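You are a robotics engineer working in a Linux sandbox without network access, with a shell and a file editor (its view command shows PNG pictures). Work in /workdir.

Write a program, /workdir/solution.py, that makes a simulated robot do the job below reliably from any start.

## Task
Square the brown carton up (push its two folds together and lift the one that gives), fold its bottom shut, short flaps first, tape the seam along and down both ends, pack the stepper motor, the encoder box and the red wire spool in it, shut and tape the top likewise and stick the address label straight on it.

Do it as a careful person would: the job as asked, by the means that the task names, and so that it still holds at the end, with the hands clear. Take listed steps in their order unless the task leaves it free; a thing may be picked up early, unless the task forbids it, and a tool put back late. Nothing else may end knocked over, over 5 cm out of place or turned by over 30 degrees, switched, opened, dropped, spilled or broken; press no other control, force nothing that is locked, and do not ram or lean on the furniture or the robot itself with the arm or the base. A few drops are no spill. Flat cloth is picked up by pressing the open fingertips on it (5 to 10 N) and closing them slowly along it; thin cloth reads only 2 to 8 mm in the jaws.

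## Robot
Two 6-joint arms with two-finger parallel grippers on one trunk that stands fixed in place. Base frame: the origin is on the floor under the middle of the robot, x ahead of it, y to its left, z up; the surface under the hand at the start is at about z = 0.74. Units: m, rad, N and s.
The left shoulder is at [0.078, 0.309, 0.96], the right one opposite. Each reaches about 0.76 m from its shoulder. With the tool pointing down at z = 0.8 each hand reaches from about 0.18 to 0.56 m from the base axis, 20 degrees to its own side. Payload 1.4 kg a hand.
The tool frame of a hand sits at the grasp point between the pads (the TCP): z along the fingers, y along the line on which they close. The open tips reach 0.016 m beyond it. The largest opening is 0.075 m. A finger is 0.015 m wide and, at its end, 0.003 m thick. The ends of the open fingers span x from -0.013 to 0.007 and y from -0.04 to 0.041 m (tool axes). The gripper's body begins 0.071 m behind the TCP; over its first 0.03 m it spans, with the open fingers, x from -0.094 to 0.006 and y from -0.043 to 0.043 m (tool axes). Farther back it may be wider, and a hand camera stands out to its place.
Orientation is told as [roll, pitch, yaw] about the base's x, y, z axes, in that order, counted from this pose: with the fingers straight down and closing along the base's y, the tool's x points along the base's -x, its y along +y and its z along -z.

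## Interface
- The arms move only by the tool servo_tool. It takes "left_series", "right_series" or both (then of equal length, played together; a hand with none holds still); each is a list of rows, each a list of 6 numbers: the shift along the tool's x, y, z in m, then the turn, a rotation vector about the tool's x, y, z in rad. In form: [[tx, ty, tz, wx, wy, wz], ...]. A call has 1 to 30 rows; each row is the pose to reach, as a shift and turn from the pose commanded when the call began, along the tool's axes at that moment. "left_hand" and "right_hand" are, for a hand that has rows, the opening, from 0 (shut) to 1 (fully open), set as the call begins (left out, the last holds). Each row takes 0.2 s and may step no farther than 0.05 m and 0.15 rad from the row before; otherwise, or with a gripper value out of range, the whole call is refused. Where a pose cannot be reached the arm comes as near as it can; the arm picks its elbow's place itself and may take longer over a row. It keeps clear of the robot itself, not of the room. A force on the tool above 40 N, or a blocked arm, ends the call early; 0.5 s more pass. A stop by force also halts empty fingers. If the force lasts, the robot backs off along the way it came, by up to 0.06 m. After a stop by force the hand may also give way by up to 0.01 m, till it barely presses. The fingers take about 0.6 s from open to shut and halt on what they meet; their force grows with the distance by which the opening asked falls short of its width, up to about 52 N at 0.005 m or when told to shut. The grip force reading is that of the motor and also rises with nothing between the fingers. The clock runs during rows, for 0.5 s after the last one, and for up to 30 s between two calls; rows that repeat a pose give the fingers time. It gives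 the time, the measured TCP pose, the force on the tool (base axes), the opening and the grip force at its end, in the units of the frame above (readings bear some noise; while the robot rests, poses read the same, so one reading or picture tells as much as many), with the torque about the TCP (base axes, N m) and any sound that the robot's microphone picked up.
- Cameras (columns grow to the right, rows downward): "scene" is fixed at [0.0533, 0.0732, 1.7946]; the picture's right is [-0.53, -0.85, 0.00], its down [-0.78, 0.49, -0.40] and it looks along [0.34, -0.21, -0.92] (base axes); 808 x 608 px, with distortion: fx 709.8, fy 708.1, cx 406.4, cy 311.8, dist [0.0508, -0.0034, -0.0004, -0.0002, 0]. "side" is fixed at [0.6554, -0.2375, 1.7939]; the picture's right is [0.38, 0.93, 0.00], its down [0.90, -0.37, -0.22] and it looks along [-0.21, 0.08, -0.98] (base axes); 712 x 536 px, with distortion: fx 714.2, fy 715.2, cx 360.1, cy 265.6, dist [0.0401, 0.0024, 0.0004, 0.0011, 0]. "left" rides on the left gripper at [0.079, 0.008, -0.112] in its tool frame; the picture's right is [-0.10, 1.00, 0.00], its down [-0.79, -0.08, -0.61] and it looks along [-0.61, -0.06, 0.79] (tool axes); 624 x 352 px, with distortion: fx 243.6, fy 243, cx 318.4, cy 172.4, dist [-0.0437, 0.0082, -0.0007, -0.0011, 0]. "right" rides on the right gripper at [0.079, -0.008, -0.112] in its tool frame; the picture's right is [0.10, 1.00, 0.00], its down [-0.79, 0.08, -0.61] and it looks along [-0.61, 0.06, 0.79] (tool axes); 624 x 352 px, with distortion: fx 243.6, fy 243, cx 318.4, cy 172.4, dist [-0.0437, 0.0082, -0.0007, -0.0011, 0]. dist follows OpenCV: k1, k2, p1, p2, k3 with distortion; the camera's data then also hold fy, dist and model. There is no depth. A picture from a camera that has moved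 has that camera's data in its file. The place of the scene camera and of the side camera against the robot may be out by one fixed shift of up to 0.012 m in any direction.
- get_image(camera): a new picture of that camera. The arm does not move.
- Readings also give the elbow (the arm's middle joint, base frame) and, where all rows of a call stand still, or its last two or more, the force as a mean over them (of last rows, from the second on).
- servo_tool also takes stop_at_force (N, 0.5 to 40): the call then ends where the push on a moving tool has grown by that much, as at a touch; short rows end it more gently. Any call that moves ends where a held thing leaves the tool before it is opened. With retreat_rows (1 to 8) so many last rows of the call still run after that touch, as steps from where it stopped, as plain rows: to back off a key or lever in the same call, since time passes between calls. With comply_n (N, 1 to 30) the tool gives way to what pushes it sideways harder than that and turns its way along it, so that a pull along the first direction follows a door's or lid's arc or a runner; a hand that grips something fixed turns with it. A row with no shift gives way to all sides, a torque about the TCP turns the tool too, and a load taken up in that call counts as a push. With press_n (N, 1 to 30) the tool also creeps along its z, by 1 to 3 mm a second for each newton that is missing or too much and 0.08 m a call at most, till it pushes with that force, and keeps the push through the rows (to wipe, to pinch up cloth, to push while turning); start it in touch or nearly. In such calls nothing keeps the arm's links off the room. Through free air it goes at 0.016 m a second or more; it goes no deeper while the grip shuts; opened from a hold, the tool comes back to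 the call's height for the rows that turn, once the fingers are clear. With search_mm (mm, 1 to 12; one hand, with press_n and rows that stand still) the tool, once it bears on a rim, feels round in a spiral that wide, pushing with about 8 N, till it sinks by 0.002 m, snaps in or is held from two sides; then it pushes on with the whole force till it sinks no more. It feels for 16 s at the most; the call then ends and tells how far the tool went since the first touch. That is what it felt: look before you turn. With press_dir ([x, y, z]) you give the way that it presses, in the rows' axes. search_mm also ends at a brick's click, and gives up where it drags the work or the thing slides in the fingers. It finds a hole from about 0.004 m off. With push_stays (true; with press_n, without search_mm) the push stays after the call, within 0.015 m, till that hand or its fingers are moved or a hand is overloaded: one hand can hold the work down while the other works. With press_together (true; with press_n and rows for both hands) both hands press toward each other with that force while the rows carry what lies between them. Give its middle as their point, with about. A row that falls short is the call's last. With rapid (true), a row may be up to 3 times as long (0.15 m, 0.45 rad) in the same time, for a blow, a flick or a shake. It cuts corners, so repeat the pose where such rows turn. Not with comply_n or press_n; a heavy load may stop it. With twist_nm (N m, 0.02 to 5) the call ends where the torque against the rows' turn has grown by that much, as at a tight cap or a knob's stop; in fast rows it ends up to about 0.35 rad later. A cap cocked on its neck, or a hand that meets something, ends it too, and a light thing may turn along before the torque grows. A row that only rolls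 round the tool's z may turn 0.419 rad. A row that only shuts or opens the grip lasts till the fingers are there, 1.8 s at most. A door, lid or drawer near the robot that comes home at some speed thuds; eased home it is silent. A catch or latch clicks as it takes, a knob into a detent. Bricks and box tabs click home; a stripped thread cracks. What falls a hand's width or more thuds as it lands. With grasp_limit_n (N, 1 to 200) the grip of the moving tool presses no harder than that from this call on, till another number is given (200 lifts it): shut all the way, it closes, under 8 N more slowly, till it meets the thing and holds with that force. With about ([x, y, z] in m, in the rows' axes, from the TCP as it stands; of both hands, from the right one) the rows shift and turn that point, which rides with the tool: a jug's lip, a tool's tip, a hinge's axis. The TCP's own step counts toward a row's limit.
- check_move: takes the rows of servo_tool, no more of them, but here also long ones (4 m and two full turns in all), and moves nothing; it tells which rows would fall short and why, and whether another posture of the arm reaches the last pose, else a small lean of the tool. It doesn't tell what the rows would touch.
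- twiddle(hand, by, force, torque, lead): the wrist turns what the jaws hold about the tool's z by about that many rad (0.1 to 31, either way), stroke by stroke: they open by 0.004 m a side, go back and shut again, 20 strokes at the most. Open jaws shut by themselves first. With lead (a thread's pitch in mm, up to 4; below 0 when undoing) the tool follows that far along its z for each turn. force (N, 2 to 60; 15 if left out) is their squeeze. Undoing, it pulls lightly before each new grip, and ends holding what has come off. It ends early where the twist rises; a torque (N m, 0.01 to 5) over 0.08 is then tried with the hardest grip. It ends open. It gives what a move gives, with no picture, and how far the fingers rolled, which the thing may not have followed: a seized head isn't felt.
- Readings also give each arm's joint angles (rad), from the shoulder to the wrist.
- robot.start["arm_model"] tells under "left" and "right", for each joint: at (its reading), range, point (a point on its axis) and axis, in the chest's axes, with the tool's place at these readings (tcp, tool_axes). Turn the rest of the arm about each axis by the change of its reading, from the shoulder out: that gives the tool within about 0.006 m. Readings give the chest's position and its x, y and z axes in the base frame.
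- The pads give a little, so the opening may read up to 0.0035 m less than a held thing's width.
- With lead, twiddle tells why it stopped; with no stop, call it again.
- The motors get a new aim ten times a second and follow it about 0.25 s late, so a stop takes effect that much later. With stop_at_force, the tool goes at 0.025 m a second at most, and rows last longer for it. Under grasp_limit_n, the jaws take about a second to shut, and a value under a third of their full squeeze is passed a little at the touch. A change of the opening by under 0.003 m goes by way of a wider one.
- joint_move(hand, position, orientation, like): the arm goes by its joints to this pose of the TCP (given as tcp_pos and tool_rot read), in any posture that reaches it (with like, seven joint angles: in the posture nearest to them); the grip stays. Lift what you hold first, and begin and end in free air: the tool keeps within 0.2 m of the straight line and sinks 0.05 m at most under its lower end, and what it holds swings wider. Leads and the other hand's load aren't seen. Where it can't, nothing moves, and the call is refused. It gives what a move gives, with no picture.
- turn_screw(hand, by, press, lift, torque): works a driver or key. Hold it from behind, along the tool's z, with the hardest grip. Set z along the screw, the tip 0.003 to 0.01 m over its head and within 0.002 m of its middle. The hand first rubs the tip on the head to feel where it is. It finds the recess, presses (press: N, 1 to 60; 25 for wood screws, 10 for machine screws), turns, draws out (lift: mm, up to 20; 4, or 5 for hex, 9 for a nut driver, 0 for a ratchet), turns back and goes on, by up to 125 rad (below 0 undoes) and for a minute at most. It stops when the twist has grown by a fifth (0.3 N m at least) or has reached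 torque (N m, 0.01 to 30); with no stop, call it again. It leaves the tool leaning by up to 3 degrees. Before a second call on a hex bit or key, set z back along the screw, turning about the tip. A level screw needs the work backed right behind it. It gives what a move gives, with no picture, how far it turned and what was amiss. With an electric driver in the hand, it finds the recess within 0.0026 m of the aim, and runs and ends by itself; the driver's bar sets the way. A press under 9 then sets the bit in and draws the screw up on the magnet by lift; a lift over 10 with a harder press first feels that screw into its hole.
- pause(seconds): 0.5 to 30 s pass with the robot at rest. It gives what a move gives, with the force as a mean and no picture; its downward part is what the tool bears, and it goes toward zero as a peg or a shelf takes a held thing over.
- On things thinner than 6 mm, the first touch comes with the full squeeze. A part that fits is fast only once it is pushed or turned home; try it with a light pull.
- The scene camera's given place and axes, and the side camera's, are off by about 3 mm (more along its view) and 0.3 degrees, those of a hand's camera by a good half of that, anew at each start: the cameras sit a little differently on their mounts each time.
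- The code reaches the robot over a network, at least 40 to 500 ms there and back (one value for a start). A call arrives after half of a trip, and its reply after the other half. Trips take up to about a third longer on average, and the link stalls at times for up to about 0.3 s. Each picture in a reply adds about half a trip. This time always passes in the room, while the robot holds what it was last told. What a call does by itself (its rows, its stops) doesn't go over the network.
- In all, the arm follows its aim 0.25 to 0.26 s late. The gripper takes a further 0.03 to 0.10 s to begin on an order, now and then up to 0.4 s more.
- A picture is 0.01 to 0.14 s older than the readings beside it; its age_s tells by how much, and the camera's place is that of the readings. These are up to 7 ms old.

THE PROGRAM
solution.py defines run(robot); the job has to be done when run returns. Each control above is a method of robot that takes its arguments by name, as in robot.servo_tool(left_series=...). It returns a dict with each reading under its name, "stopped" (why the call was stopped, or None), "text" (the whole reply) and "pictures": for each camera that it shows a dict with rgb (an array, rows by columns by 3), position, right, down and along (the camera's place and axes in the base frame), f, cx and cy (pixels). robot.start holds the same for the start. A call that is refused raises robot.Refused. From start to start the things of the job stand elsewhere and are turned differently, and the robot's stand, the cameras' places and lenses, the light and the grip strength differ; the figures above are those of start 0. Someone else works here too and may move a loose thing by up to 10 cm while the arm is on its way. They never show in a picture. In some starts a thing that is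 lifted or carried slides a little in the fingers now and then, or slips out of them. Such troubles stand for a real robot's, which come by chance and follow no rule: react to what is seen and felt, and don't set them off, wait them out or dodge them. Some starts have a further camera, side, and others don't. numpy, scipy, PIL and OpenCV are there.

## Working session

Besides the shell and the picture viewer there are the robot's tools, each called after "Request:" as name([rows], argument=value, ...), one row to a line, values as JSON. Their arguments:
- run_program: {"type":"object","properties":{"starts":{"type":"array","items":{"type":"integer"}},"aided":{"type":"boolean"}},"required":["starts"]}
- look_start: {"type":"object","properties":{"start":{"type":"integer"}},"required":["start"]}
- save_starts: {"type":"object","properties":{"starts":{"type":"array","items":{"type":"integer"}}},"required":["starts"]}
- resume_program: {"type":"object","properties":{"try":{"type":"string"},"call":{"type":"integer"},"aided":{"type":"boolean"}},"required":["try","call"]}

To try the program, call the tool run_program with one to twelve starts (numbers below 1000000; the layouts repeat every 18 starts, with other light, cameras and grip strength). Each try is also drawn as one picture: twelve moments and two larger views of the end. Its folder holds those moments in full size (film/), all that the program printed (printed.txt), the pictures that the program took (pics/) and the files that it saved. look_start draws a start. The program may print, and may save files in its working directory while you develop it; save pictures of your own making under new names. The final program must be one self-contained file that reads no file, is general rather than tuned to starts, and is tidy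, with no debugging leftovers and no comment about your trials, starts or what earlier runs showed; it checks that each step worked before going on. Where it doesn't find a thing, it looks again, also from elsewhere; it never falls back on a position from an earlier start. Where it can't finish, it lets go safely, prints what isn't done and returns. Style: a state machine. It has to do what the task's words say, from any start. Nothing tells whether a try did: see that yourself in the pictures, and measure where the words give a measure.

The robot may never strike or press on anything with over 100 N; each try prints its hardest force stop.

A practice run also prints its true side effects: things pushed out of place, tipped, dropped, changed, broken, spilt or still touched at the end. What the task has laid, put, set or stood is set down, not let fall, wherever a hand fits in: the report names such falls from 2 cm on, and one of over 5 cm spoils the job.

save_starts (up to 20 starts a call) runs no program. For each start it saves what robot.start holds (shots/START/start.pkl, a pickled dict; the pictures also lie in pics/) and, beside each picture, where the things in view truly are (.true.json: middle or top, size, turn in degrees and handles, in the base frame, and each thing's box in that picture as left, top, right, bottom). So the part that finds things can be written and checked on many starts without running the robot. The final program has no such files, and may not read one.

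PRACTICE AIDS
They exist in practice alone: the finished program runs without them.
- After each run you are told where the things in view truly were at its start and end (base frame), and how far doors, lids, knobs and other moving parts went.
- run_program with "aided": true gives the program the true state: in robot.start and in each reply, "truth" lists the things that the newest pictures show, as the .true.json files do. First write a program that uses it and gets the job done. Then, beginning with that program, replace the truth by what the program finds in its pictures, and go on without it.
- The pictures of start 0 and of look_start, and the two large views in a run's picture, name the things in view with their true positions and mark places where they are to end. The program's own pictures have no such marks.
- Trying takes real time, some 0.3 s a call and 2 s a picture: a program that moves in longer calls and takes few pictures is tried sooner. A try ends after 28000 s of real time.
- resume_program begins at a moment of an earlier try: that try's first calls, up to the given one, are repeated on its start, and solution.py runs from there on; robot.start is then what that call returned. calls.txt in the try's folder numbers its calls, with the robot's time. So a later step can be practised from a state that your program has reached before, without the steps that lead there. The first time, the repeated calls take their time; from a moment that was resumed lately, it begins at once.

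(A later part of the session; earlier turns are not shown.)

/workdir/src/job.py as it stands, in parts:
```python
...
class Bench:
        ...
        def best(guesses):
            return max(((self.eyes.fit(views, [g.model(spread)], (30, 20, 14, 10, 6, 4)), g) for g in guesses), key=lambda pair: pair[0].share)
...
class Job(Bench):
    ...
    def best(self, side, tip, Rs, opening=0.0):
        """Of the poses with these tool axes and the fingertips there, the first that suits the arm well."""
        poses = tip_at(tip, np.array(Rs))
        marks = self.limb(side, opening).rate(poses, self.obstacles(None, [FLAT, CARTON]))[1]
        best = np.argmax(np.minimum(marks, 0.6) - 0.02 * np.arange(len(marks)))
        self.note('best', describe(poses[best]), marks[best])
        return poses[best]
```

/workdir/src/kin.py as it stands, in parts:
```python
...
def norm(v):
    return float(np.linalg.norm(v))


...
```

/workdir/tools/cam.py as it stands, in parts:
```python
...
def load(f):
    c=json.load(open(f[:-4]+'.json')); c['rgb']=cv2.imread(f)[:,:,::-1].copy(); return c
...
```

View /workdir/v/a.png

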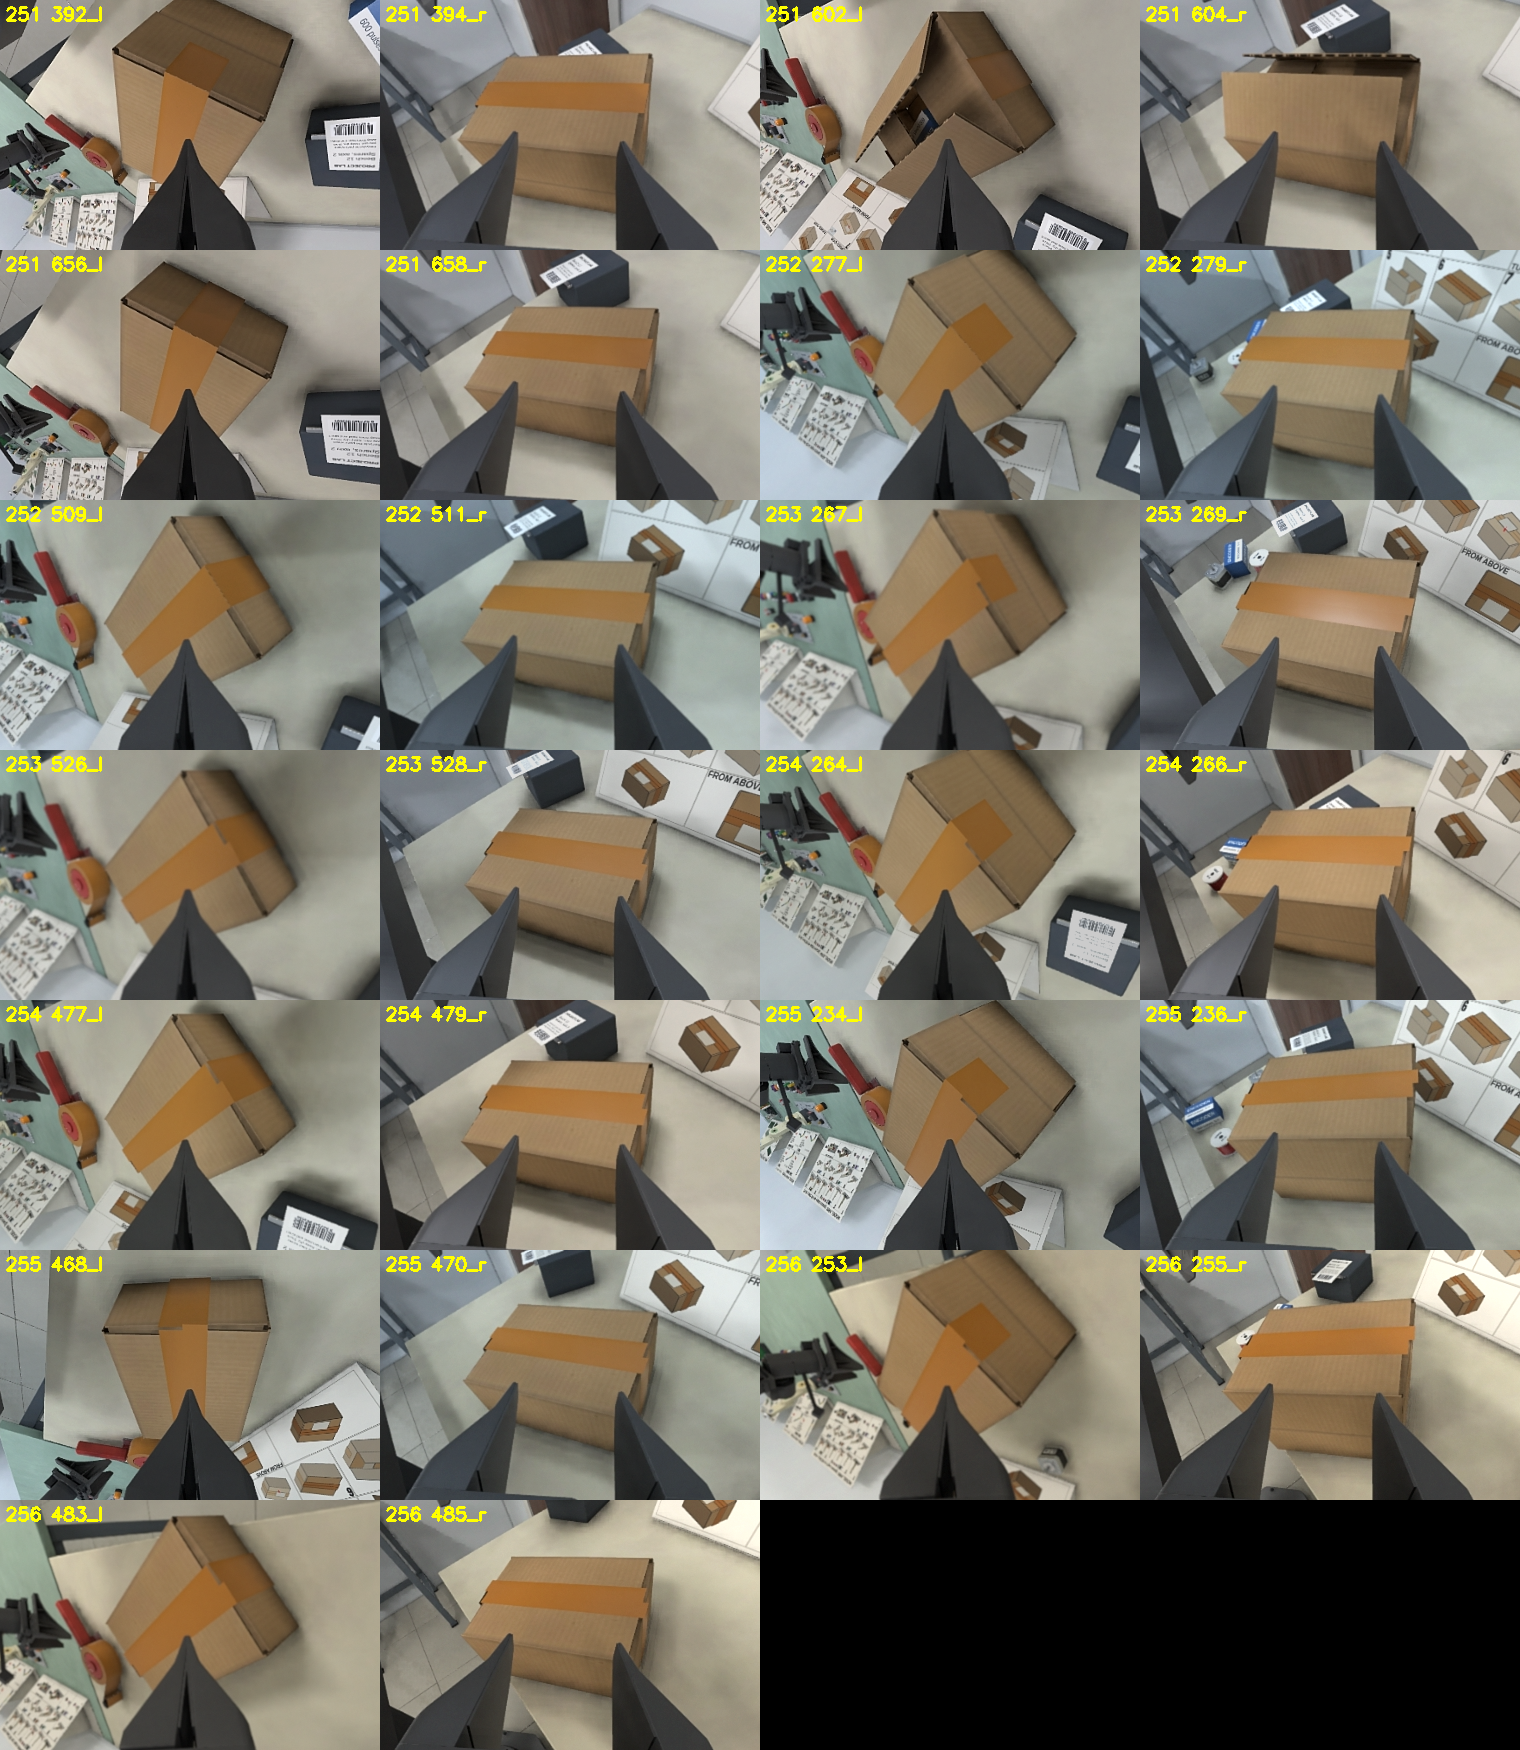

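View /workdir/v/b.png

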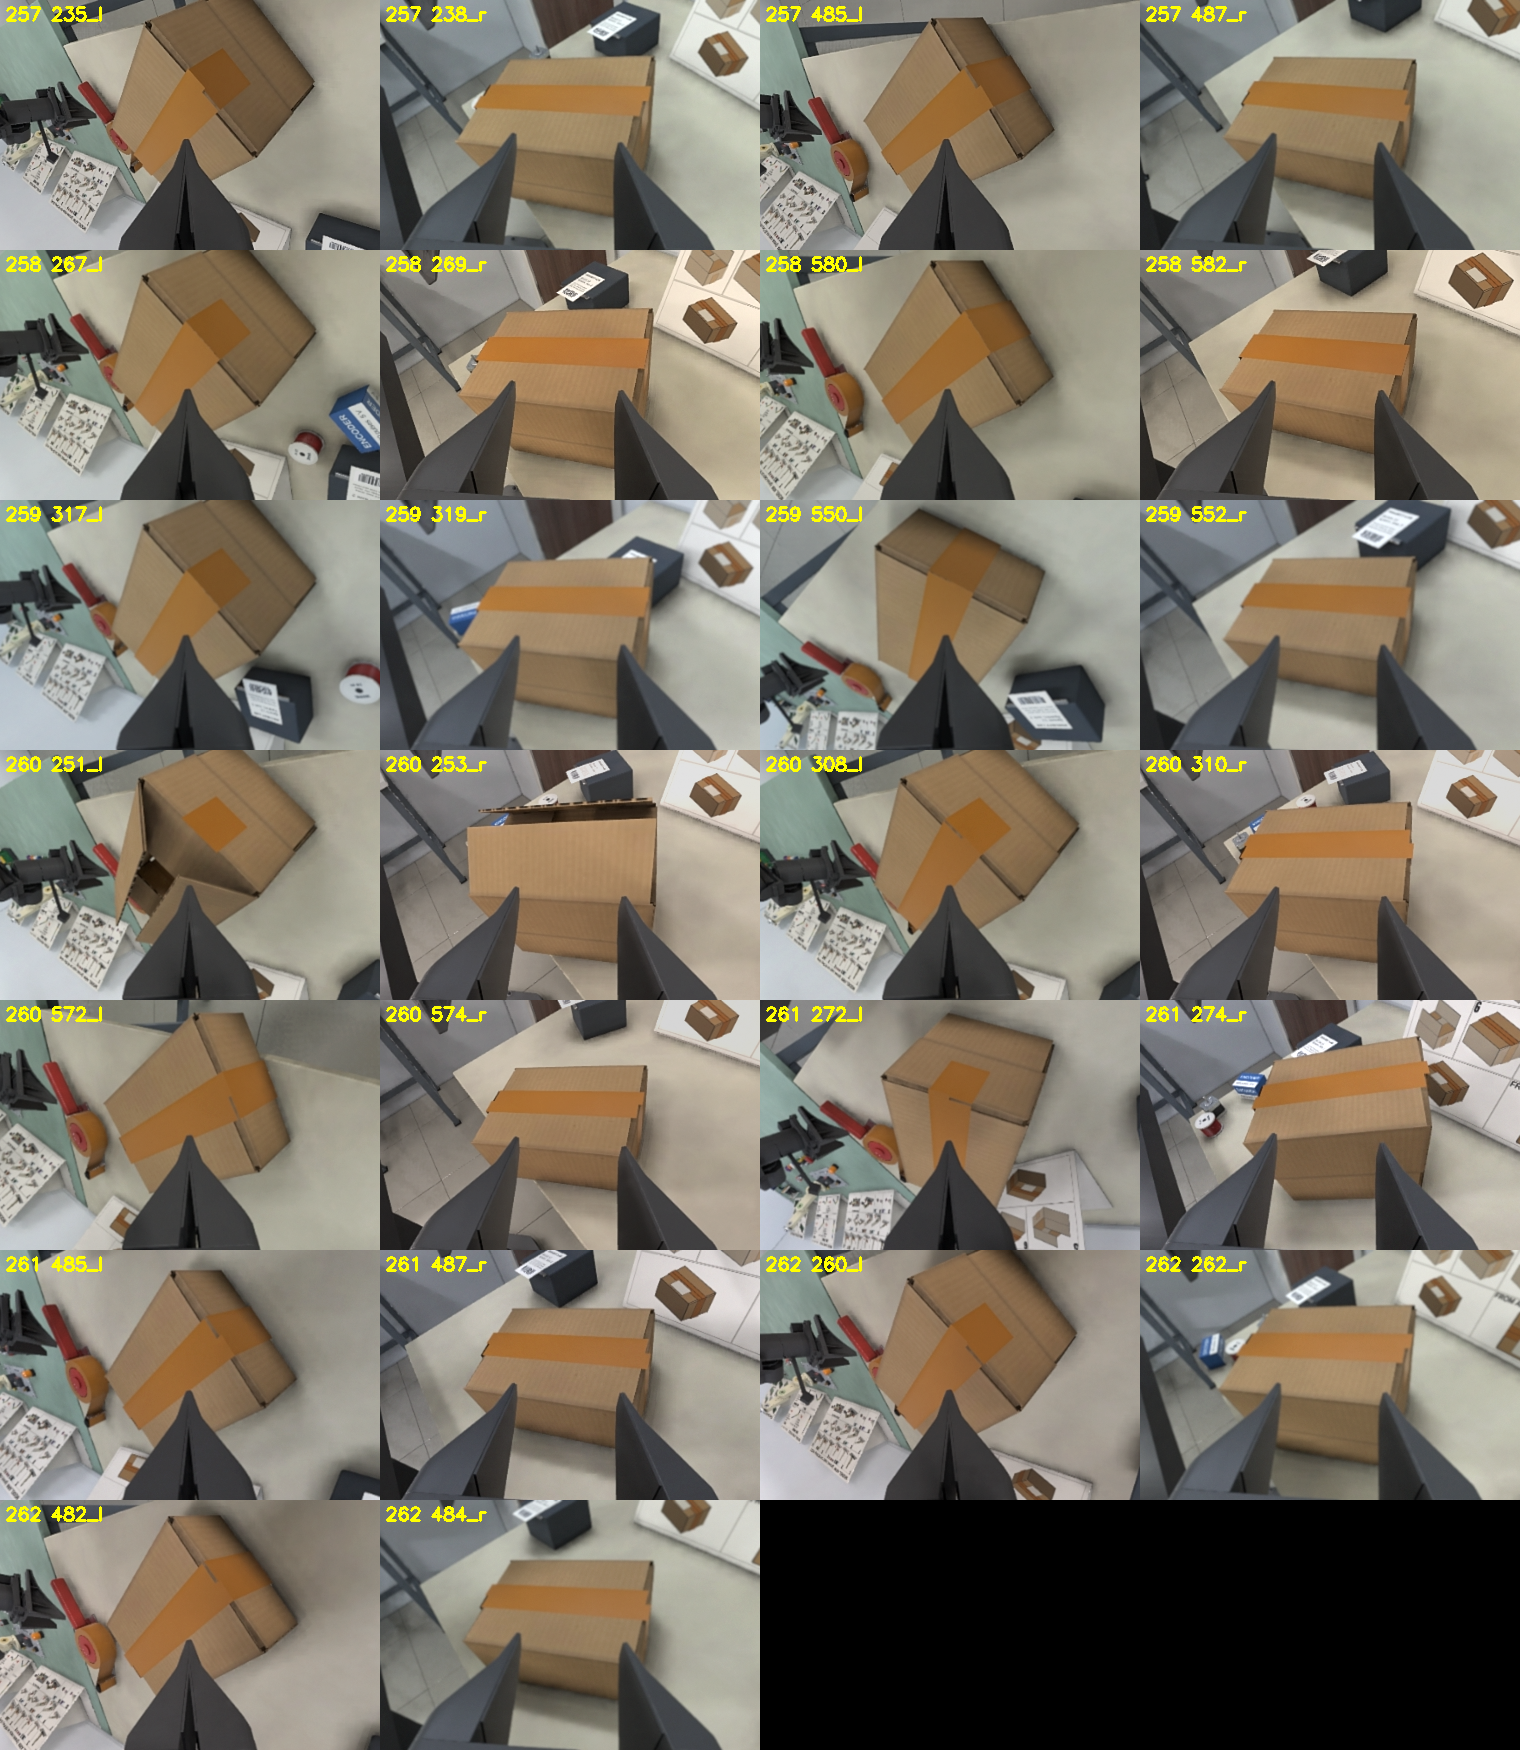

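```bash
cd /workdir; cat > tools/rend.py <<'E'
import cv2,sys,numpy as np,glob,json
run=sys.argv[1]; ims=[]
for a in sys.argv[2:]:
    s,x,y,yaw=a.split(','); yaw=np.radians(float(yaw)); n=np.array([np.cos(yaw),np.sin(yaw),0]); t=np.array([-n[1],n[0],0]); c=np.array([float(x),float(y),.787])+.112*n
    fs=sorted(glob.glob('runs/%s_start%s/pics/*.png'%(run,s))); k=[int(f.split('/')[-1][:3]) for f in fs]
    k0=max(i for i in range(1,len(fs)) if k[i]-k[i-1]>=36); C=[json.load(open(f[:-4]+'.json')) for f in fs[k0:]]
    u,v=np.meshgrid(np.linspace(-.1,.1,300),np.linspace(.07,-.07,210)); P=c+u[...,None]*t+v[...,None]*[0,0,1]; best=None
    for f,m in zip(fs[k0:],C):
        d=P-m['position']; z=d@m['along']; X=m['cx']+m['f']*(d@m['right'])/z; Y=m['cy']+m['f']*(d@m['down'])/z
        w=np.array(m['position'])-c; q=(w@n)/np.linalg.norm(w)*((z>0)&(X>0)&(X<624)&(Y>0)&(Y<352))[40:170,100:200].mean()**3
        if best is None or q>best[0]: best=q,f,X,Y
    i=cv2.remap(cv2.imread(best[1]),np.float32(best[2]),np.float32(best[3]),cv2.INTER_CUBIC).astype(np.float32); i=np.uint8(np.clip(i*110/i[60:150,100:200].mean(),0,255))
    ims.append(cv2.putText(i.copy(),s+' '+best[1].split('/')[-1][:5],(5,20),0,.6,(0,255,255),2))
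ims+=[ims[0]*0]*(-len(ims)%4)
cv2.imwrite('v/a.png',np.vstack([np.hstack(ims[i:i+4]) for i in range(0,len(ims),4)]))
E
python3 tools/rend.py 065 251,.427,-.158,-55 252,.441,-.161,-55 253,.386,-.156,-60 254,.428,-.158,-56 255,.425,-.16,-60 256,.431,-.155,-55 257,.433,-.154,-57 258,.428,-.152,-55 259,.404,-.237,-56 260,.46,-.155,-51 261,.434,-.154,-54 262,.431,-.154,-54; tail -n 3 /tmp/sim7.txt | cut -c1-200; tail -n 3 /tmp/sim15.txt | cut -c1-200
```

```text
== #431 t=987 None
== #431 t=987 end
real 39 s, sim 987
== #399 t=950 None
== #399 t=950 end
real 32 s, sim 950
```

View /workdir/v/a.png

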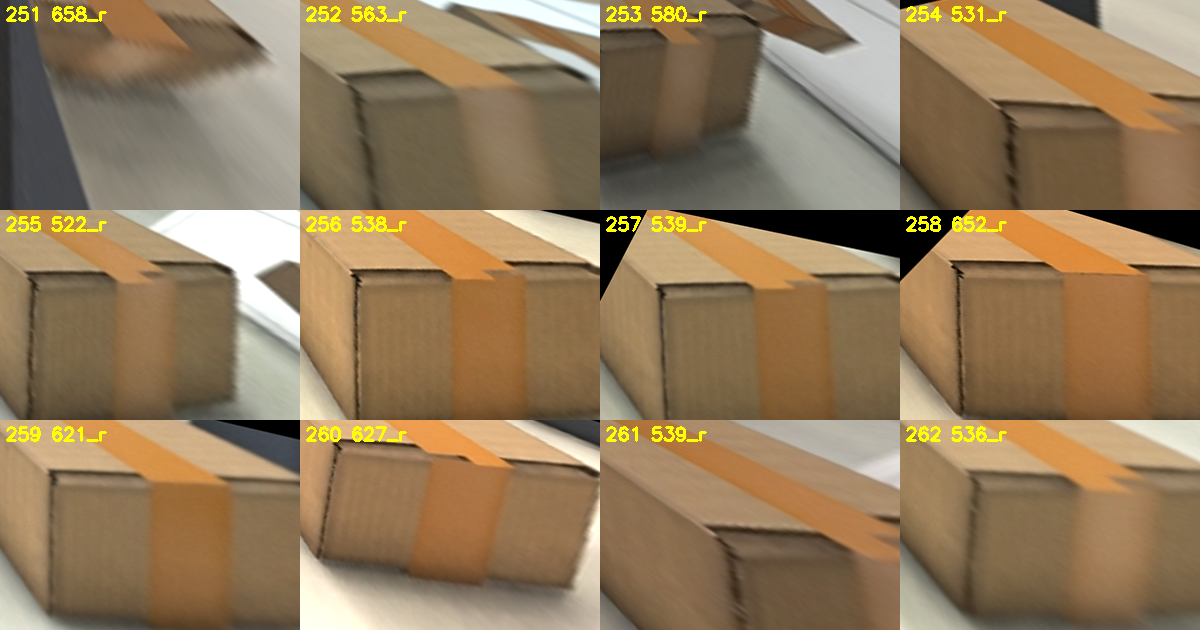

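```bash
cd /workdir; cmp solution.py old/final_065.py && echo same; grep -n "#" solution.py | cut -c1-170; grep -n -i "trial\|earlier run\|debug\|pickle\|imwrite\|truth\|seed\|^import\|^from" solution.py | cut -c1-150
```

```text
same
225:        # An aim that lies too far beyond the hand would count as a blocked arm.
245:        # The extra room to keep from the trunk, after the robot has balked at a pose near it.
294:            # A stop drops the aims of both hands, so a hand that was only holding still gets its aim back.
381:# The hand as balls in the tool frame: x, y, z, radius, and the share of the opening by which the ball moves along y.
396:# The trunk, its mast and the shoulders, with the room that the robot keeps round them by itself.
427:        # The farther a ball lies from the fingertips, the more room it should keep.
502:# Logarithms of red over green and of green over blue: of cardboard, and of the room on the whole.
797:# Shares of an outline that must lie on edges in the pictures.
853:# The carton: half its inner length and width, the height of its walls, its flaps and its board.
865:# Each thing in its own frame on the table: its boxes, the patches by which it is found, its yaws and the least score of a find.
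954:# In the tape gun's frame: its roller and its centre of gravity.
956:# How a fallen tape gun can rest: on its side, as it should; or on edge, on two of its handle, its roller and its roll.
1019:# The walls and their flaps, by number.
1099:# Postures (degrees) from which the hands' cameras cover the table.
1298:# How the flaps spring back (degrees) after each step of the folding.
1302:# Turned by so many degrees, a thing is the same to the hand.
1304:# The pose of the hand that works the tape gun, in the gun's frame.
1306:# How far the roller's axis is from the inner face of the board that it rolls on.
1308:# Poses of the hand on the label's free end, in the feeder's frame; the plainest come first.
1694:        # The carton gives most easily when the left fingertip's edge meets the crease itself.
1767:        # From here on it is enough to press down: the lower wall slides away to the right.
1835:                # It lies beyond where it was to stand: so it has swung past upright, and its ends have changed places.
1841:        # Laid on its side, the carton may rock towards the table's edge; so that is done farther in.
1920:        # An empty carton slides away a little while the near flap is first bent.
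2004:        # What the touches show of the roller's reading, and what the aim has to add for the friction in the arm.
2031:        # Pressed against the edge, the roller would leap far over it and break the tape; so it steps over it.
2060:        # The tape rips as it comes off the roll, every few centimetres, and snaps where it parts.
2075:        # The robot keeps its arms well apart by itself, and would cut the stroke short for that.
2255:        # One camera alone measures less well than both did, but it shows if the carton has been moved.
15:import copy
16:import math
17:import re
18:from contextlib import suppress
19:from collections import Counter, namedtuple
20:from functools import lru_cache
21:import numpy as np
22:import cv2
23:from scipy.spatial.distance import cdist
24:from scipy.spatial.transform import Rotation
```

Request:
run_program(starts=[263,264,265,266,267,268,269,270,271,272,273,274])

```text
start 263: the program ran to its end; ended at 954 s after 510 calls; force stops 1, the hardest at 40 N; side effects: none; picture: runs/066_start263/film.png
truly, at the start (base frame, m): brown carton middle [0.315, -0.195, 0.742], turned 0.0 degrees; stepper motor middle [0.415, -0.026, 0.77], turned 58.0 degrees; brown carton inside top [0.315, -0.235, 0.823], turned 0.0 degrees; encoder box middle [0.273, 0.139, 0.762], turned -104.0 degrees; red wire spool middle [0.32, 0.009, 0.759], turned -23.0 degrees; address label middle [0.483, 0.118, 0.815], turned -77.0 degrees; brown carton left bottom flap middle [0.284, -0.277, 0.748], turned to 0.0 degrees (shut 90.0, open 0.0); brown carton left wall middle [0.285, -0.195, 0.748], turned to 2.0 degrees (shut 90.0, open 0.0); brown carton front bottom flap middle [0.314, -0.282, 0.742], turned to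 0.1 degrees (shut 90.0, open 0.0); brown carton left top flap middle [0.286, -0.113, 0.748], turned to 0.0 degrees (shut 90.0, open 0.0); brown carton front top flap middle [0.316, -0.109, 0.742], turned to 0.0 degrees (shut 90.0, open 0.0); brown carton back bottom flap middle [0.474, -0.283, 0.751], turned to 0.0 degrees (shut 90.0, open 0.0); brown carton back wall middle [0.475, -0.197, 0.751], turned to 178.0 degrees (shut 90.0, open 0.0); brown carton right bottom flap middle [0.504, -0.279, 0.745], turned to 0.0 degrees (shut 90.0, open 0.0); brown carton back top flap middle [0.476, -0.11, 0.751], turned to 0.0 degrees (shut 90.0, open 0.0); brown carton right top flap middle [0.506, -0.114, 0.745], turned to 0.3 degrees (shut 90.0, open 0.0)
truly, at the end (base frame, m): brown carton middle [0.455, -0.115, 0.787], turned -60.0 degrees; stepper motor middle [0.342, -0.096, 0.777], turned -149.0 degrees; brown carton inside top [0.385, -0.157, 0.748], turned -60.0 degrees; encoder box middle [0.413, -0.218, 0.77], turned -50.0 degrees; red wire spool middle [0.378, -0.145, 0.765], turned 105.0 degrees; address label middle [0.403, -0.115, 0.835], turned -151.0 degrees; red tape gun middle [0.392, -0.57, 0.769], turned 10.0 degrees; brown carton right top flap middle [0.421, -0.218, 0.829], turned to 90.0 degrees (shut 90.0, open 0.0); brown carton right wall middle [0.441, -0.253, 0.787], turned to 89.8 degrees (shut 90.0, open 0.0); brown carton back wall middle [0.314, -0.199, 0.787], turned to 90.2 degrees (shut 90.0, open 0.0); brown carton back top flap middle [0.349, -0.178, 0.833], turned to 90.0 degrees (shut 90.0, open 0.0); brown carton back bottom flap middle [0.349, -0.178, 0.742], turned to 90.0 degrees (shut 90.0, open 0.0); brown carton front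 top flap middle [0.42, -0.136, 0.833], turned to 90.3 degrees (shut 90.0, open 0.0); brown carton left top flap middle [0.349, -0.095, 0.829], turned to 90.0 degrees (shut 90.0, open 0.0)
truly, parts that move: brown carton left bottom flap turns from 90 (shut) to 0 (open) degrees: 0 at the start, 0 to 130.7 on the way, 89.7 at the end; brown carton left wall turns from 90 (shut) to 0 (open) degrees: 2 at the start, 2 to 135 on the way, 89.8 at the end; brown carton front bottom flap turns from 90 (shut) to 0 (open) degrees: 0.1 at the start, -1.5 to 90.3 on the way, 90 at the end; brown carton left top flap turns from 90 (shut) to 0 (open) degrees: 0 at the start, -80.3 to 116.7 on the way, 90 at the end; brown carton front top flap turns from 90 (shut) to 0 (open) degrees: 0 at the start, -2.7 to 90.3 on the way, 90.3 at the end; brown carton back bottom flap turns from 90 (shut) to 0 (open) degrees: 0 at the start, -1.5 to 90.3 on the way, 90 at the end; brown carton back wall turns from 90 (shut) to 0 (open) degrees: 178 at the start, 45 to 178 on the way, 90.2 at the end; brown carton right bottom flap turns from 90 (shut) to 0 (open) degrees: 0 at the start, -0.1 to 140.9 on the way, 89.7 at the end

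start 264: the program ran to its end; ended at 1045 s after 478 calls; force stops 0; side effects: none; picture: runs/066_start264/film.png
truly, at the start (base frame, m): brown carton middle [0.402, -0.271, 0.742], turned -92.0 degrees; stepper motor middle [0.625, -0.117, 0.77], turned -54.0 degrees; brown carton inside top [0.363, -0.27, 0.823], turned -92.0 degrees; encoder box middle [0.34, 0.026, 0.762], turned -14.0 degrees; red wire spool middle [0.429, -0.054, 0.759], turned 79.0 degrees; address label middle [0.569, 0.0, 0.815], turned -69.0 degrees; brown carton left bottom flap middle [0.321, -0.238, 0.748], turned to 0.0 degrees (shut 90.0, open 0.0); brown carton front bottom flap middle [0.316, -0.268, 0.742], turned to 0.0 degrees (shut 90.0, open 0.0); brown carton left wall middle [0.403, -0.241, 0.748], turned to 2.0 degrees (shut 90.0, open 0.0); brown carton back bottom flap middle [0.311, -0.428, 0.751], turned to 0.0 degrees (shut 90.0, open 0.0); brown carton left top flap middle [0.486, -0.243, 0.748], turned to 0.0 degrees (shut 90.0, open 0.0); brown carton front top flap middle [0.489, -0.274, 0.742], turned to 0.0 degrees (shut 90.0, open 0.0); brown carton back wall middle [0.397, -0.431, 0.751], turned to 178.0 degrees (shut 90.0, open 0.0); brown carton right bottom flap middle [0.314, -0.458, 0.745], turned to -0.0 degrees (shut 90.0, open 0.0); brown carton right wall middle [0.396, -0.461, 0.745], turned to 2.0 degrees (shut 90.0, open 0.0); brown carton back top flap middle [0.483, -0.433, 0.751], turned to 0.0 degrees (shut 90.0, open 0.0)
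truly, at the end (base frame, m): brown carton middle [0.504, -0.206, 0.787], turned -69.0 degrees; stepper motor middle [0.418, -0.163, 0.777], turned 11.0 degrees; brown carton inside top [0.427, -0.234, 0.748], turned -69.0 degrees; encoder box middle [0.456, -0.297, 0.77], turned -59.0 degrees; red wire spool middle [0.418, -0.236, 0.764], turned 164.0 degrees; address label middle [0.455, -0.205, 0.835], turned -159.0 degrees; brown carton right top flap middle [0.452, -0.305, 0.829], turned to 89.9 degrees (shut 90.0, open 0.0); brown carton back top flap middle [0.391, -0.255, 0.833], turned to 89.9 degrees (shut 90.0, open 0.0); brown carton back wall middle [0.353, -0.269, 0.787], turned to 92.4 degrees (shut 90.0, open 0.0); brown carton right wall middle [0.468, -0.342, 0.787], turned to 87.6 degrees (shut 90.0, open 0.0); red tape gun middle [0.488, -0.667, 0.769], turned 12.0 degrees; brown carton back bottom flap middle [0.391, -0.255, 0.742], turned to 90.0 degrees (shut 90.0, open 0.0); brown carton front top flap middle [0.466, -0.22, 0.833], turned to 90.2 degrees (shut 90.0, open 0.0); brown carton left top flap middle [0.405, -0.17, 0.829], turned to 89.9 degrees (shut 90.0, open 0.0); brown carton front bottom flap middle [0.466, -0.22, 0.742], turned to 90.0 degrees (shut 90.0, open 0.0); brown carton left bottom flap middle [0.405, -0.17, 0.745], turned to 89.7 degrees (shut 90.0, open 0.0)
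truly, parts that move: brown carton left bottom flap turns from 90 (shut) to 0 (open) degrees: 0 at the start, 0 to 131.4 on the way, 89.7 at the end; brown carton front bottom flap turns from 90 (shut) to 0 (open) degrees: 0 at the start, 0 to 90.3 on the way, 90 at the end; brown carton left wall turns from 90 (shut) to 0 (open) degrees: 2 at the start, 2 to 135 on the way, 87.6 at the end; brown carton back bottom flap turns from 90 (shut) to 0 (open) degrees: 0 at the start, 0 to 90.3 on the way, 90 at the end; brown carton left top flap turns from 90 (shut) to 0 (open) degrees: 0 at the start, -76 to 115.9 on the way, 89.9 at the end; brown carton front top flap turns from 90 (shut) to 0 (open) degrees: 0 at the start, -3.1 to 90.3 on the way, 90.2 at the end; brown carton back wall turns from 90 (shut) to 0 (open) degrees: 178 at the start, 45 to 178 on the way, 92.4 at the end; brown carton right bottom flap turns from 90 (shut) to 0 (open) degrees: -0 at the start, -0 to 136.7 on the way, 89.7 at the end
pack: the stepper motor is no longer where it was seen

start 265: the program ran to its end; ended at 1054 s after 555 calls; force stops 0; side effects: none; picture: runs/066_start265/film.png
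truly, at the start (base frame, m): brown carton middle [0.411, -0.183, 0.742], turned -87.0 degrees; stepper motor middle [0.516, 0.013, 0.77], turned -65.0 degrees; brown carton inside top [0.371, -0.185, 0.823], turned -87.0 degrees; encoder box middle [0.559, 0.105, 0.762], turned 74.0 degrees; red wire spool middle [0.399, 0.015, 0.759], turned -20.0 degrees; address label middle [0.663, -0.031, 0.815], turned -88.0 degrees; brown carton left bottom flap middle [0.327, -0.158, 0.748], turned to 0.0 degrees (shut 90.0, open 0.0); brown carton front bottom flap middle [0.325, -0.188, 0.742], turned to 0.0 degrees (shut 90.0, open 0.0); brown carton left wall middle [0.409, -0.153, 0.748], turned to 2.0 degrees (shut 90.0, open 0.0); brown carton back bottom flap middle [0.334, -0.348, 0.751], turned to 0.0 degrees (shut 90.0, open 0.0); brown carton back wall middle [0.421, -0.342, 0.751], turned to 178.0 degrees (shut 90.0, open 0.0); brown carton right bottom flap middle [0.34, -0.377, 0.745], turned to -0.0 degrees (shut 90.0, open 0.0); brown carton left top flap middle [0.491, -0.148, 0.748], turned to 0.0 degrees (shut 90.0, open 0.0); brown carton front top flap middle [0.497, -0.178, 0.742], turned to 0.0 degrees (shut 90.0, open 0.0); brown carton right wall middle [0.422, -0.373, 0.745], turned to 2.0 degrees (shut 90.0, open 0.0); brown carton back top flap middle [0.507, -0.337, 0.751], turned to 0.0 degrees (shut 90.0, open 0.0)
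truly, at the end (base frame, m): brown carton middle [0.473, -0.188, 0.787], turned -56.0 degrees; stepper motor middle [0.369, -0.169, 0.777], turned 23.0 degrees; brown carton inside top [0.406, -0.234, 0.748], turned -56.0 degrees; encoder box middle [0.439, -0.297, 0.77], turned 131.0 degrees; red wire spool middle [0.402, -0.227, 0.764], turned 118.0 degrees; address label middle [0.423, -0.193, 0.835], turned -146.0 degrees; brown carton back top flap middle [0.375, -0.262, 0.833], turned to 90.0 degrees (shut 90.0, open 0.0); brown carton back wall middle [0.341, -0.285, 0.787], turned to 92.4 degrees (shut 90.0, open 0.0); brown carton right top flap middle [0.446, -0.297, 0.829], turned to 89.9 degrees (shut 90.0, open 0.0); brown carton right wall middle [0.47, -0.33, 0.787], turned to 87.6 degrees (shut 90.0, open 0.0); brown carton back bottom flap middle [0.375, -0.262, 0.742], turned to 90.0 degrees (shut 90.0, open 0.0); brown carton front top flap middle [0.44, -0.211, 0.833], turned to 90.2 degrees (shut 90.0, open 0.0); brown carton left top flap middle [0.369, -0.177, 0.829], turned to 89.9 degrees (shut 90.0, open 0.0); red tape gun middle [0.547, -0.622, 0.769], turned 20.0 degrees; brown carton left wall middle [0.345, -0.144, 0.787], turned to 87.6 degrees (shut 90.0, open 0.0); brown carton left bottom flap middle [0.369, -0.177, 0.745], turned to 89.7 degrees (shut 90.0, open 0.0)
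truly, parts that move: brown carton left bottom flap turns from 90 (shut) to 0 (open) degrees: 0 at the start, 0 to 133.6 on the way, 89.7 at the end; brown carton front bottom flap turns from 90 (shut) to 0 (open) degrees: 0 at the start, 0 to 90.3 on the way, 90 at the end; brown carton left wall turns from 90 (shut) to 0 (open) degrees: 2 at the start, 2 to 135 on the way, 87.6 at the end; brown carton back bottom flap turns from 90 (shut) to 0 (open) degrees: 0 at the start, 0 to 90.3 on the way, 90 at the end; brown carton back wall turns from 90 (shut) to 0 (open) degrees: 178 at the start, 45 to 178 on the way, 92.4 at the end; brown carton right bottom flap turns from 90 (shut) to 0 (open) degrees: -0 at the start, -0 to 135.3 on the way, 89.7 at the end; brown carton left top flap turns from 90 (shut) to 0 (open) degrees: 0 at the start, -76.8 to 118.2 on the way, 89.9 at the end; brown carton front top flap turns from 90 (shut) to 0 (open) degrees: 0 at the start, -3.5 to 90.3 on the way, 90.2 at the end

start 266: the program ran to its end; ended at 1073 s after 480 calls; force stops 0; side effects: none; picture: runs/066_start266/film.png
truly, at the start (base frame, m): brown carton middle [0.404, -0.212, 0.742], turned -76.0 degrees; stepper motor middle [0.295, -0.048, 0.77], turned -112.0 degrees; brown carton inside top [0.366, -0.222, 0.823], turned -76.0 degrees; encoder box middle [0.304, 0.111, 0.762], turned -91.0 degrees; red wire spool middle [0.437, 0.042, 0.759], turned 90.0 degrees; address label middle [0.542, 0.061, 0.815], turned -74.0 degrees; brown carton left bottom flap middle [0.317, -0.203, 0.748], turned to 0.0 degrees (shut 90.0, open 0.0); brown carton front bottom flap middle [0.321, -0.233, 0.742], turned to 0.0 degrees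 (shut 90.0, open 0.0); brown carton back bottom flap middle [0.359, -0.388, 0.751], turned to 0.0 degrees (shut 90.0, open 0.0); brown carton left wall middle [0.397, -0.183, 0.748], turned to 2.0 degrees (shut 90.0, open 0.0); brown carton right bottom flap middle [0.37, -0.417, 0.745], turned to -0.0 degrees (shut 90.0, open 0.0); brown carton back wall middle [0.443, -0.368, 0.751], turned to 178.0 degrees (shut 90.0, open 0.0); brown carton right wall middle [0.45, -0.397, 0.745], turned to 2.0 degrees (shut 90.0, open 0.0); brown carton left top flap middle [0.477, -0.163, 0.748], turned to 0.0 degrees (shut 90.0, open 0.0); brown carton front top flap middle [0.488, -0.192, 0.742], turned to 0.0 degrees (shut 90.0, open 0.0); brown carton back top flap middle [0.527, -0.347, 0.751], turned to 0.0 degrees (shut 90.0, open 0.0)
truly, at the end (base frame, m): brown carton middle [0.502, -0.111, 0.787], turned -56.0 degrees; stepper motor middle [0.394, -0.094, 0.777], turned 24.0 degrees; brown carton inside top [0.434, -0.156, 0.748], turned -56.0 degrees; encoder box middle [0.467, -0.217, 0.77], turned -49.0 degrees; red wire spool middle [0.432, -0.151, 0.764], turned 102.0 degrees; address label middle [0.453, -0.117, 0.835], turned -149.0 degrees; red tape gun middle [0.45, -0.619, 0.769], turned 11.0 degrees; brown carton back wall middle [0.369, -0.207, 0.787], turned to 92.4 degrees (shut 90.0, open 0.0); brown carton back top flap middle [0.403, -0.184, 0.833], turned to 89.9 degrees (shut 90.0, open 0.0); brown carton right top flap middle [0.474, -0.219, 0.829], turned to 90.0 degrees (shut 90.0, open 0.0); brown carton right wall middle [0.497, -0.252, 0.787], turned to 87.6 degrees (shut 90.0, open 0.0); brown carton back bottom flap middle [0.403,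 -0.184, 0.742], turned to 90.0 degrees (shut 90.0, open 0.0); brown carton front top flap middle [0.468, -0.133, 0.833], turned to 90.2 degrees (shut 90.0, open 0.0)
truly, parts that move: brown carton left bottom flap turns from 90 (shut) to 0 (open) degrees: 0 at the start, 0 to 129.9 on the way, 89.7 at the end; brown carton front bottom flap turns from 90 (shut) to 0 (open) degrees: 0 at the start, 0 to 90.3 on the way, 90 at the end; brown carton back bottom flap turns from 90 (shut) to 0 (open) degrees: 0 at the start, 0 to 90.3 on the way, 90 at the end; brown carton left wall turns from 90 (shut) to 0 (open) degrees: 2 at the start, 2 to 135 on the way, 87.6 at the end; brown carton right bottom flap turns from 90 (shut) to 0 (open) degrees: -0 at the start, -0 to 138.8 on the way, 89.7 at the end; brown carton back wall turns from 90 (shut) to 0 (open) degrees: 178 at the start, 45 to 178 on the way, 92.4 at the end; brown carton right wall turns from 90 (shut) to 0 (open) degrees: 2 at the start, 2 to 135 on the way, 87.6 at the end; brown carton left top flap turns from 90 (shut) to 0 (open) degrees: 0 at the start, -76 to 118.4 on the way, 90 at the end

start 267: the program ran to its end; ended at 932 s after 448 calls; force stops 1, the hardest at 40 N; side effects: none; picture: runs/066_start267/film.png
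truly, at the start (base frame, m): brown carton middle [0.423, -0.207, 0.742], turned -78.0 degrees; stepper motor middle [0.668, -0.087, 0.77], turned 89.0 degrees; brown carton inside top [0.384, -0.215, 0.823], turned -78.0 degrees; encoder box middle [0.528, -0.014, 0.762], turned -158.0 degrees; red wire spool middle [0.417, 0.067, 0.759], turned -119.0 degrees; address label middle [0.631, 0.049, 0.815], turned -76.0 degrees; brown carton left bottom flap middle [0.336, -0.194, 0.748], turned to 0.0 degrees (shut 90.0, open 0.0); brown carton front bottom flap middle [0.339, -0.224, 0.742], turned to 0.0 degrees (shut 90.0, open 0.0); brown carton left wall middle [0.417, -0.177, 0.748], turned to 2.0 degrees (shut 90.0, open 0.0); brown carton back bottom flap middle [0.371, -0.381, 0.751], turned to 0.0 degrees (shut 90.0, open 0.0); brown carton left top flap middle [0.498, -0.16, 0.748], turned to 0.0 degrees (shut 90.0, open 0.0); brown carton back wall middle [0.456, -0.363, 0.751], turned to 178.0 degrees (shut 90.0, open 0.0); brown carton front top flap middle [0.508, -0.189, 0.742], turned to 0.0 degrees (shut 90.0, open 0.0); brown carton right bottom flap middle [0.381, -0.409, 0.745], turned to -0.0 degrees (shut 90.0, open 0.0); brown carton right wall middle [0.462, -0.393, 0.745], turned to 2.0 degrees (shut 90.0, open 0.0); brown carton back top flap middle [0.54, -0.345, 0.751], turned to 0.0 degrees (shut 90.0, open 0.0)
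truly, at the end (base frame, m): brown carton middle [0.504, -0.116, 0.787], turned -57.0 degrees; stepper motor middle [0.394, -0.092, 0.777], turned 113.0 degrees; brown carton inside top [0.435, -0.16, 0.748], turned -57.0 degrees; encoder box middle [0.462, -0.217, 0.77], turned 128.0 degrees; red wire spool middle [0.422, -0.161, 0.764], turned -34.0 degrees; address label middle [0.453, -0.116, 0.835], turned -151.0 degrees; brown carton back wall middle [0.366, -0.205, 0.787], turned to 90.2 degrees (shut 90.0, open 0.0); brown carton back top flap middle [0.401, -0.183, 0.833], turned to 90.0 degrees (shut 90.0, open 0.0); brown carton right top flap middle [0.474, -0.22, 0.829], turned to 90.0 degrees (shut 90.0, open 0.0); brown carton right wall middle [0.496, -0.254, 0.787], turned to 89.8 degrees (shut 90.0, open 0.0); red tape gun middle [0.547, -0.62, 0.769], turned 20.0 degrees; brown carton back bottom flap middle [0.401, -0.183, 0.742], turned to 90.0 degrees (shut 90.0, open 0.0); brown carton front top flap middle [0.47, -0.138, 0.833], turned to 90.2 degrees (shut 90.0, open 0.0); brown carton left top flap middle [0.396, -0.1, 0.829], turned to 90.0 degrees (shut 90.0, open 0.0)
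truly, parts that move: brown carton left bottom flap turns from 90 (shut) to 0 (open) degrees: 0 at the start, 0 to 133.1 on the way, 89.7 at the end; brown carton front bottom flap turns from 90 (shut) to 0 (open) degrees: 0 at the start, -0.6 to 90.3 on the way, 90 at the end; brown carton left wall turns from 90 (shut) to 0 (open) degrees: 2 at the start, 2 to 135 on the way, 89.8 at the end; brown carton back bottom flap turns from 90 (shut) to 0 (open) degrees: 0 at the start, -0.2 to 90.3 on the way, 90 at the end; brown carton left top flap turns from 90 (shut) to 0 (open) degrees: 0 at the start, -79 to 117.8 on the way, 90 at the end; brown carton back wall turns from 90 (shut) to 0 (open) degrees: 178 at the start, 45 to 178 on the way, 90.2 at the end; brown carton front top flap turns from 90 (shut) to 0 (open) degrees: 0 at the start, -3.1 to 90.3 on the way, 90.2 at the end; brown carton right bottom flap turns from 90 (shut) to 0 (open) degrees: -0 at the start, -0 to 139.4 on the way, 89.7 at the end

start 268: the program ran to its end; ended at 1203 s after 570 calls; force stops 0; side effects: none; picture: runs/066_start268/film.png
truly, at the start (base frame, m): brown carton middle [0.563, -0.174, 0.742], turned -110.0 degrees; stepper motor middle [0.453, 0.028, 0.77], turned 120.0 degrees; brown carton inside top [0.526, -0.161, 0.823], turned -110.0 degrees; encoder box middle [0.33, -0.117, 0.762], turned -124.0 degrees; red wire spool middle [0.346, 0.133, 0.759], turned 93.0 degrees; address label middle [0.58, 0.056, 0.815], turned -61.0 degrees; brown carton back bottom flap middle [0.428, -0.295, 0.751], turned to 0.0 degrees (shut 90.0, open 0.0); brown carton front bottom flap middle [0.482, -0.145, 0.742], turned to 0.0 degrees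 (shut 90.0, open 0.0); brown carton left bottom flap middle [0.496, -0.118, 0.748], turned to 0.0 degrees (shut 90.0, open 0.0); brown carton back wall middle [0.509, -0.324, 0.751], turned to 178.0 degrees (shut 90.0, open 0.0); brown carton left wall middle [0.574, -0.146, 0.748], turned to 2.0 degrees (shut 90.0, open 0.0); brown carton back top flap middle [0.591, -0.354, 0.751], turned to 0.0 degrees (shut 90.0, open 0.0); brown carton front top flap middle [0.645, -0.203, 0.742], turned to 0.0 degrees (shut 90.0, open 0.0); brown carton left top flap middle [0.651, -0.174, 0.748], turned to 0.0 degrees (shut 90.0, open 0.0); red tape gun middle [0.494, -0.561, 0.769], turned 10.0 degrees
truly, at the end (base frame, m): brown carton middle [0.476, -0.196, 0.787], turned -56.0 degrees; stepper motor middle [0.369, -0.174, 0.777], turned -157.0 degrees; brown carton inside top [0.408, -0.242, 0.748], turned -56.0 degrees; encoder box middle [0.436, -0.303, 0.77], turned -46.0 degrees; red wire spool middle [0.392, -0.23, 0.765], turned 138.0 degrees; address label middle [0.431, -0.201, 0.835], turned -146.0 degrees; brown carton back top flap middle [0.374, -0.265, 0.833], turned to 89.9 degrees (shut 90.0, open 0.0); brown carton back wall middle [0.341, -0.288, 0.787], turned to 90.1 degrees (shut 90.0, open 0.0); brown carton right top flap middle [0.448, -0.301, 0.829], turned to 89.9 degrees (shut 90.0, open 0.0); brown carton right wall middle [0.471, -0.334, 0.787], turned to 89.9 degrees (shut 90.0, open 0.0); red tape gun middle [0.498, -0.567, 0.769], turned 20.0 degrees; brown carton back bottom flap middle [0.374, -0.265, 0.742], turned to 90.0 degrees (shut 90.0, open 0.0); brown carton front top flap middle [0.442, -0.219, 0.833], turned to 90.2 degrees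 (shut 90.0, open 0.0); brown carton left top flap middle [0.368, -0.183, 0.829], turned to 89.9 degrees (shut 90.0, open 0.0); brown carton left wall middle [0.345, -0.15, 0.787], turned to 89.9 degrees (shut 90.0, open 0.0); brown carton left bottom flap middle [0.368, -0.183, 0.745], turned to 89.7 degrees (shut 90.0, open 0.0)
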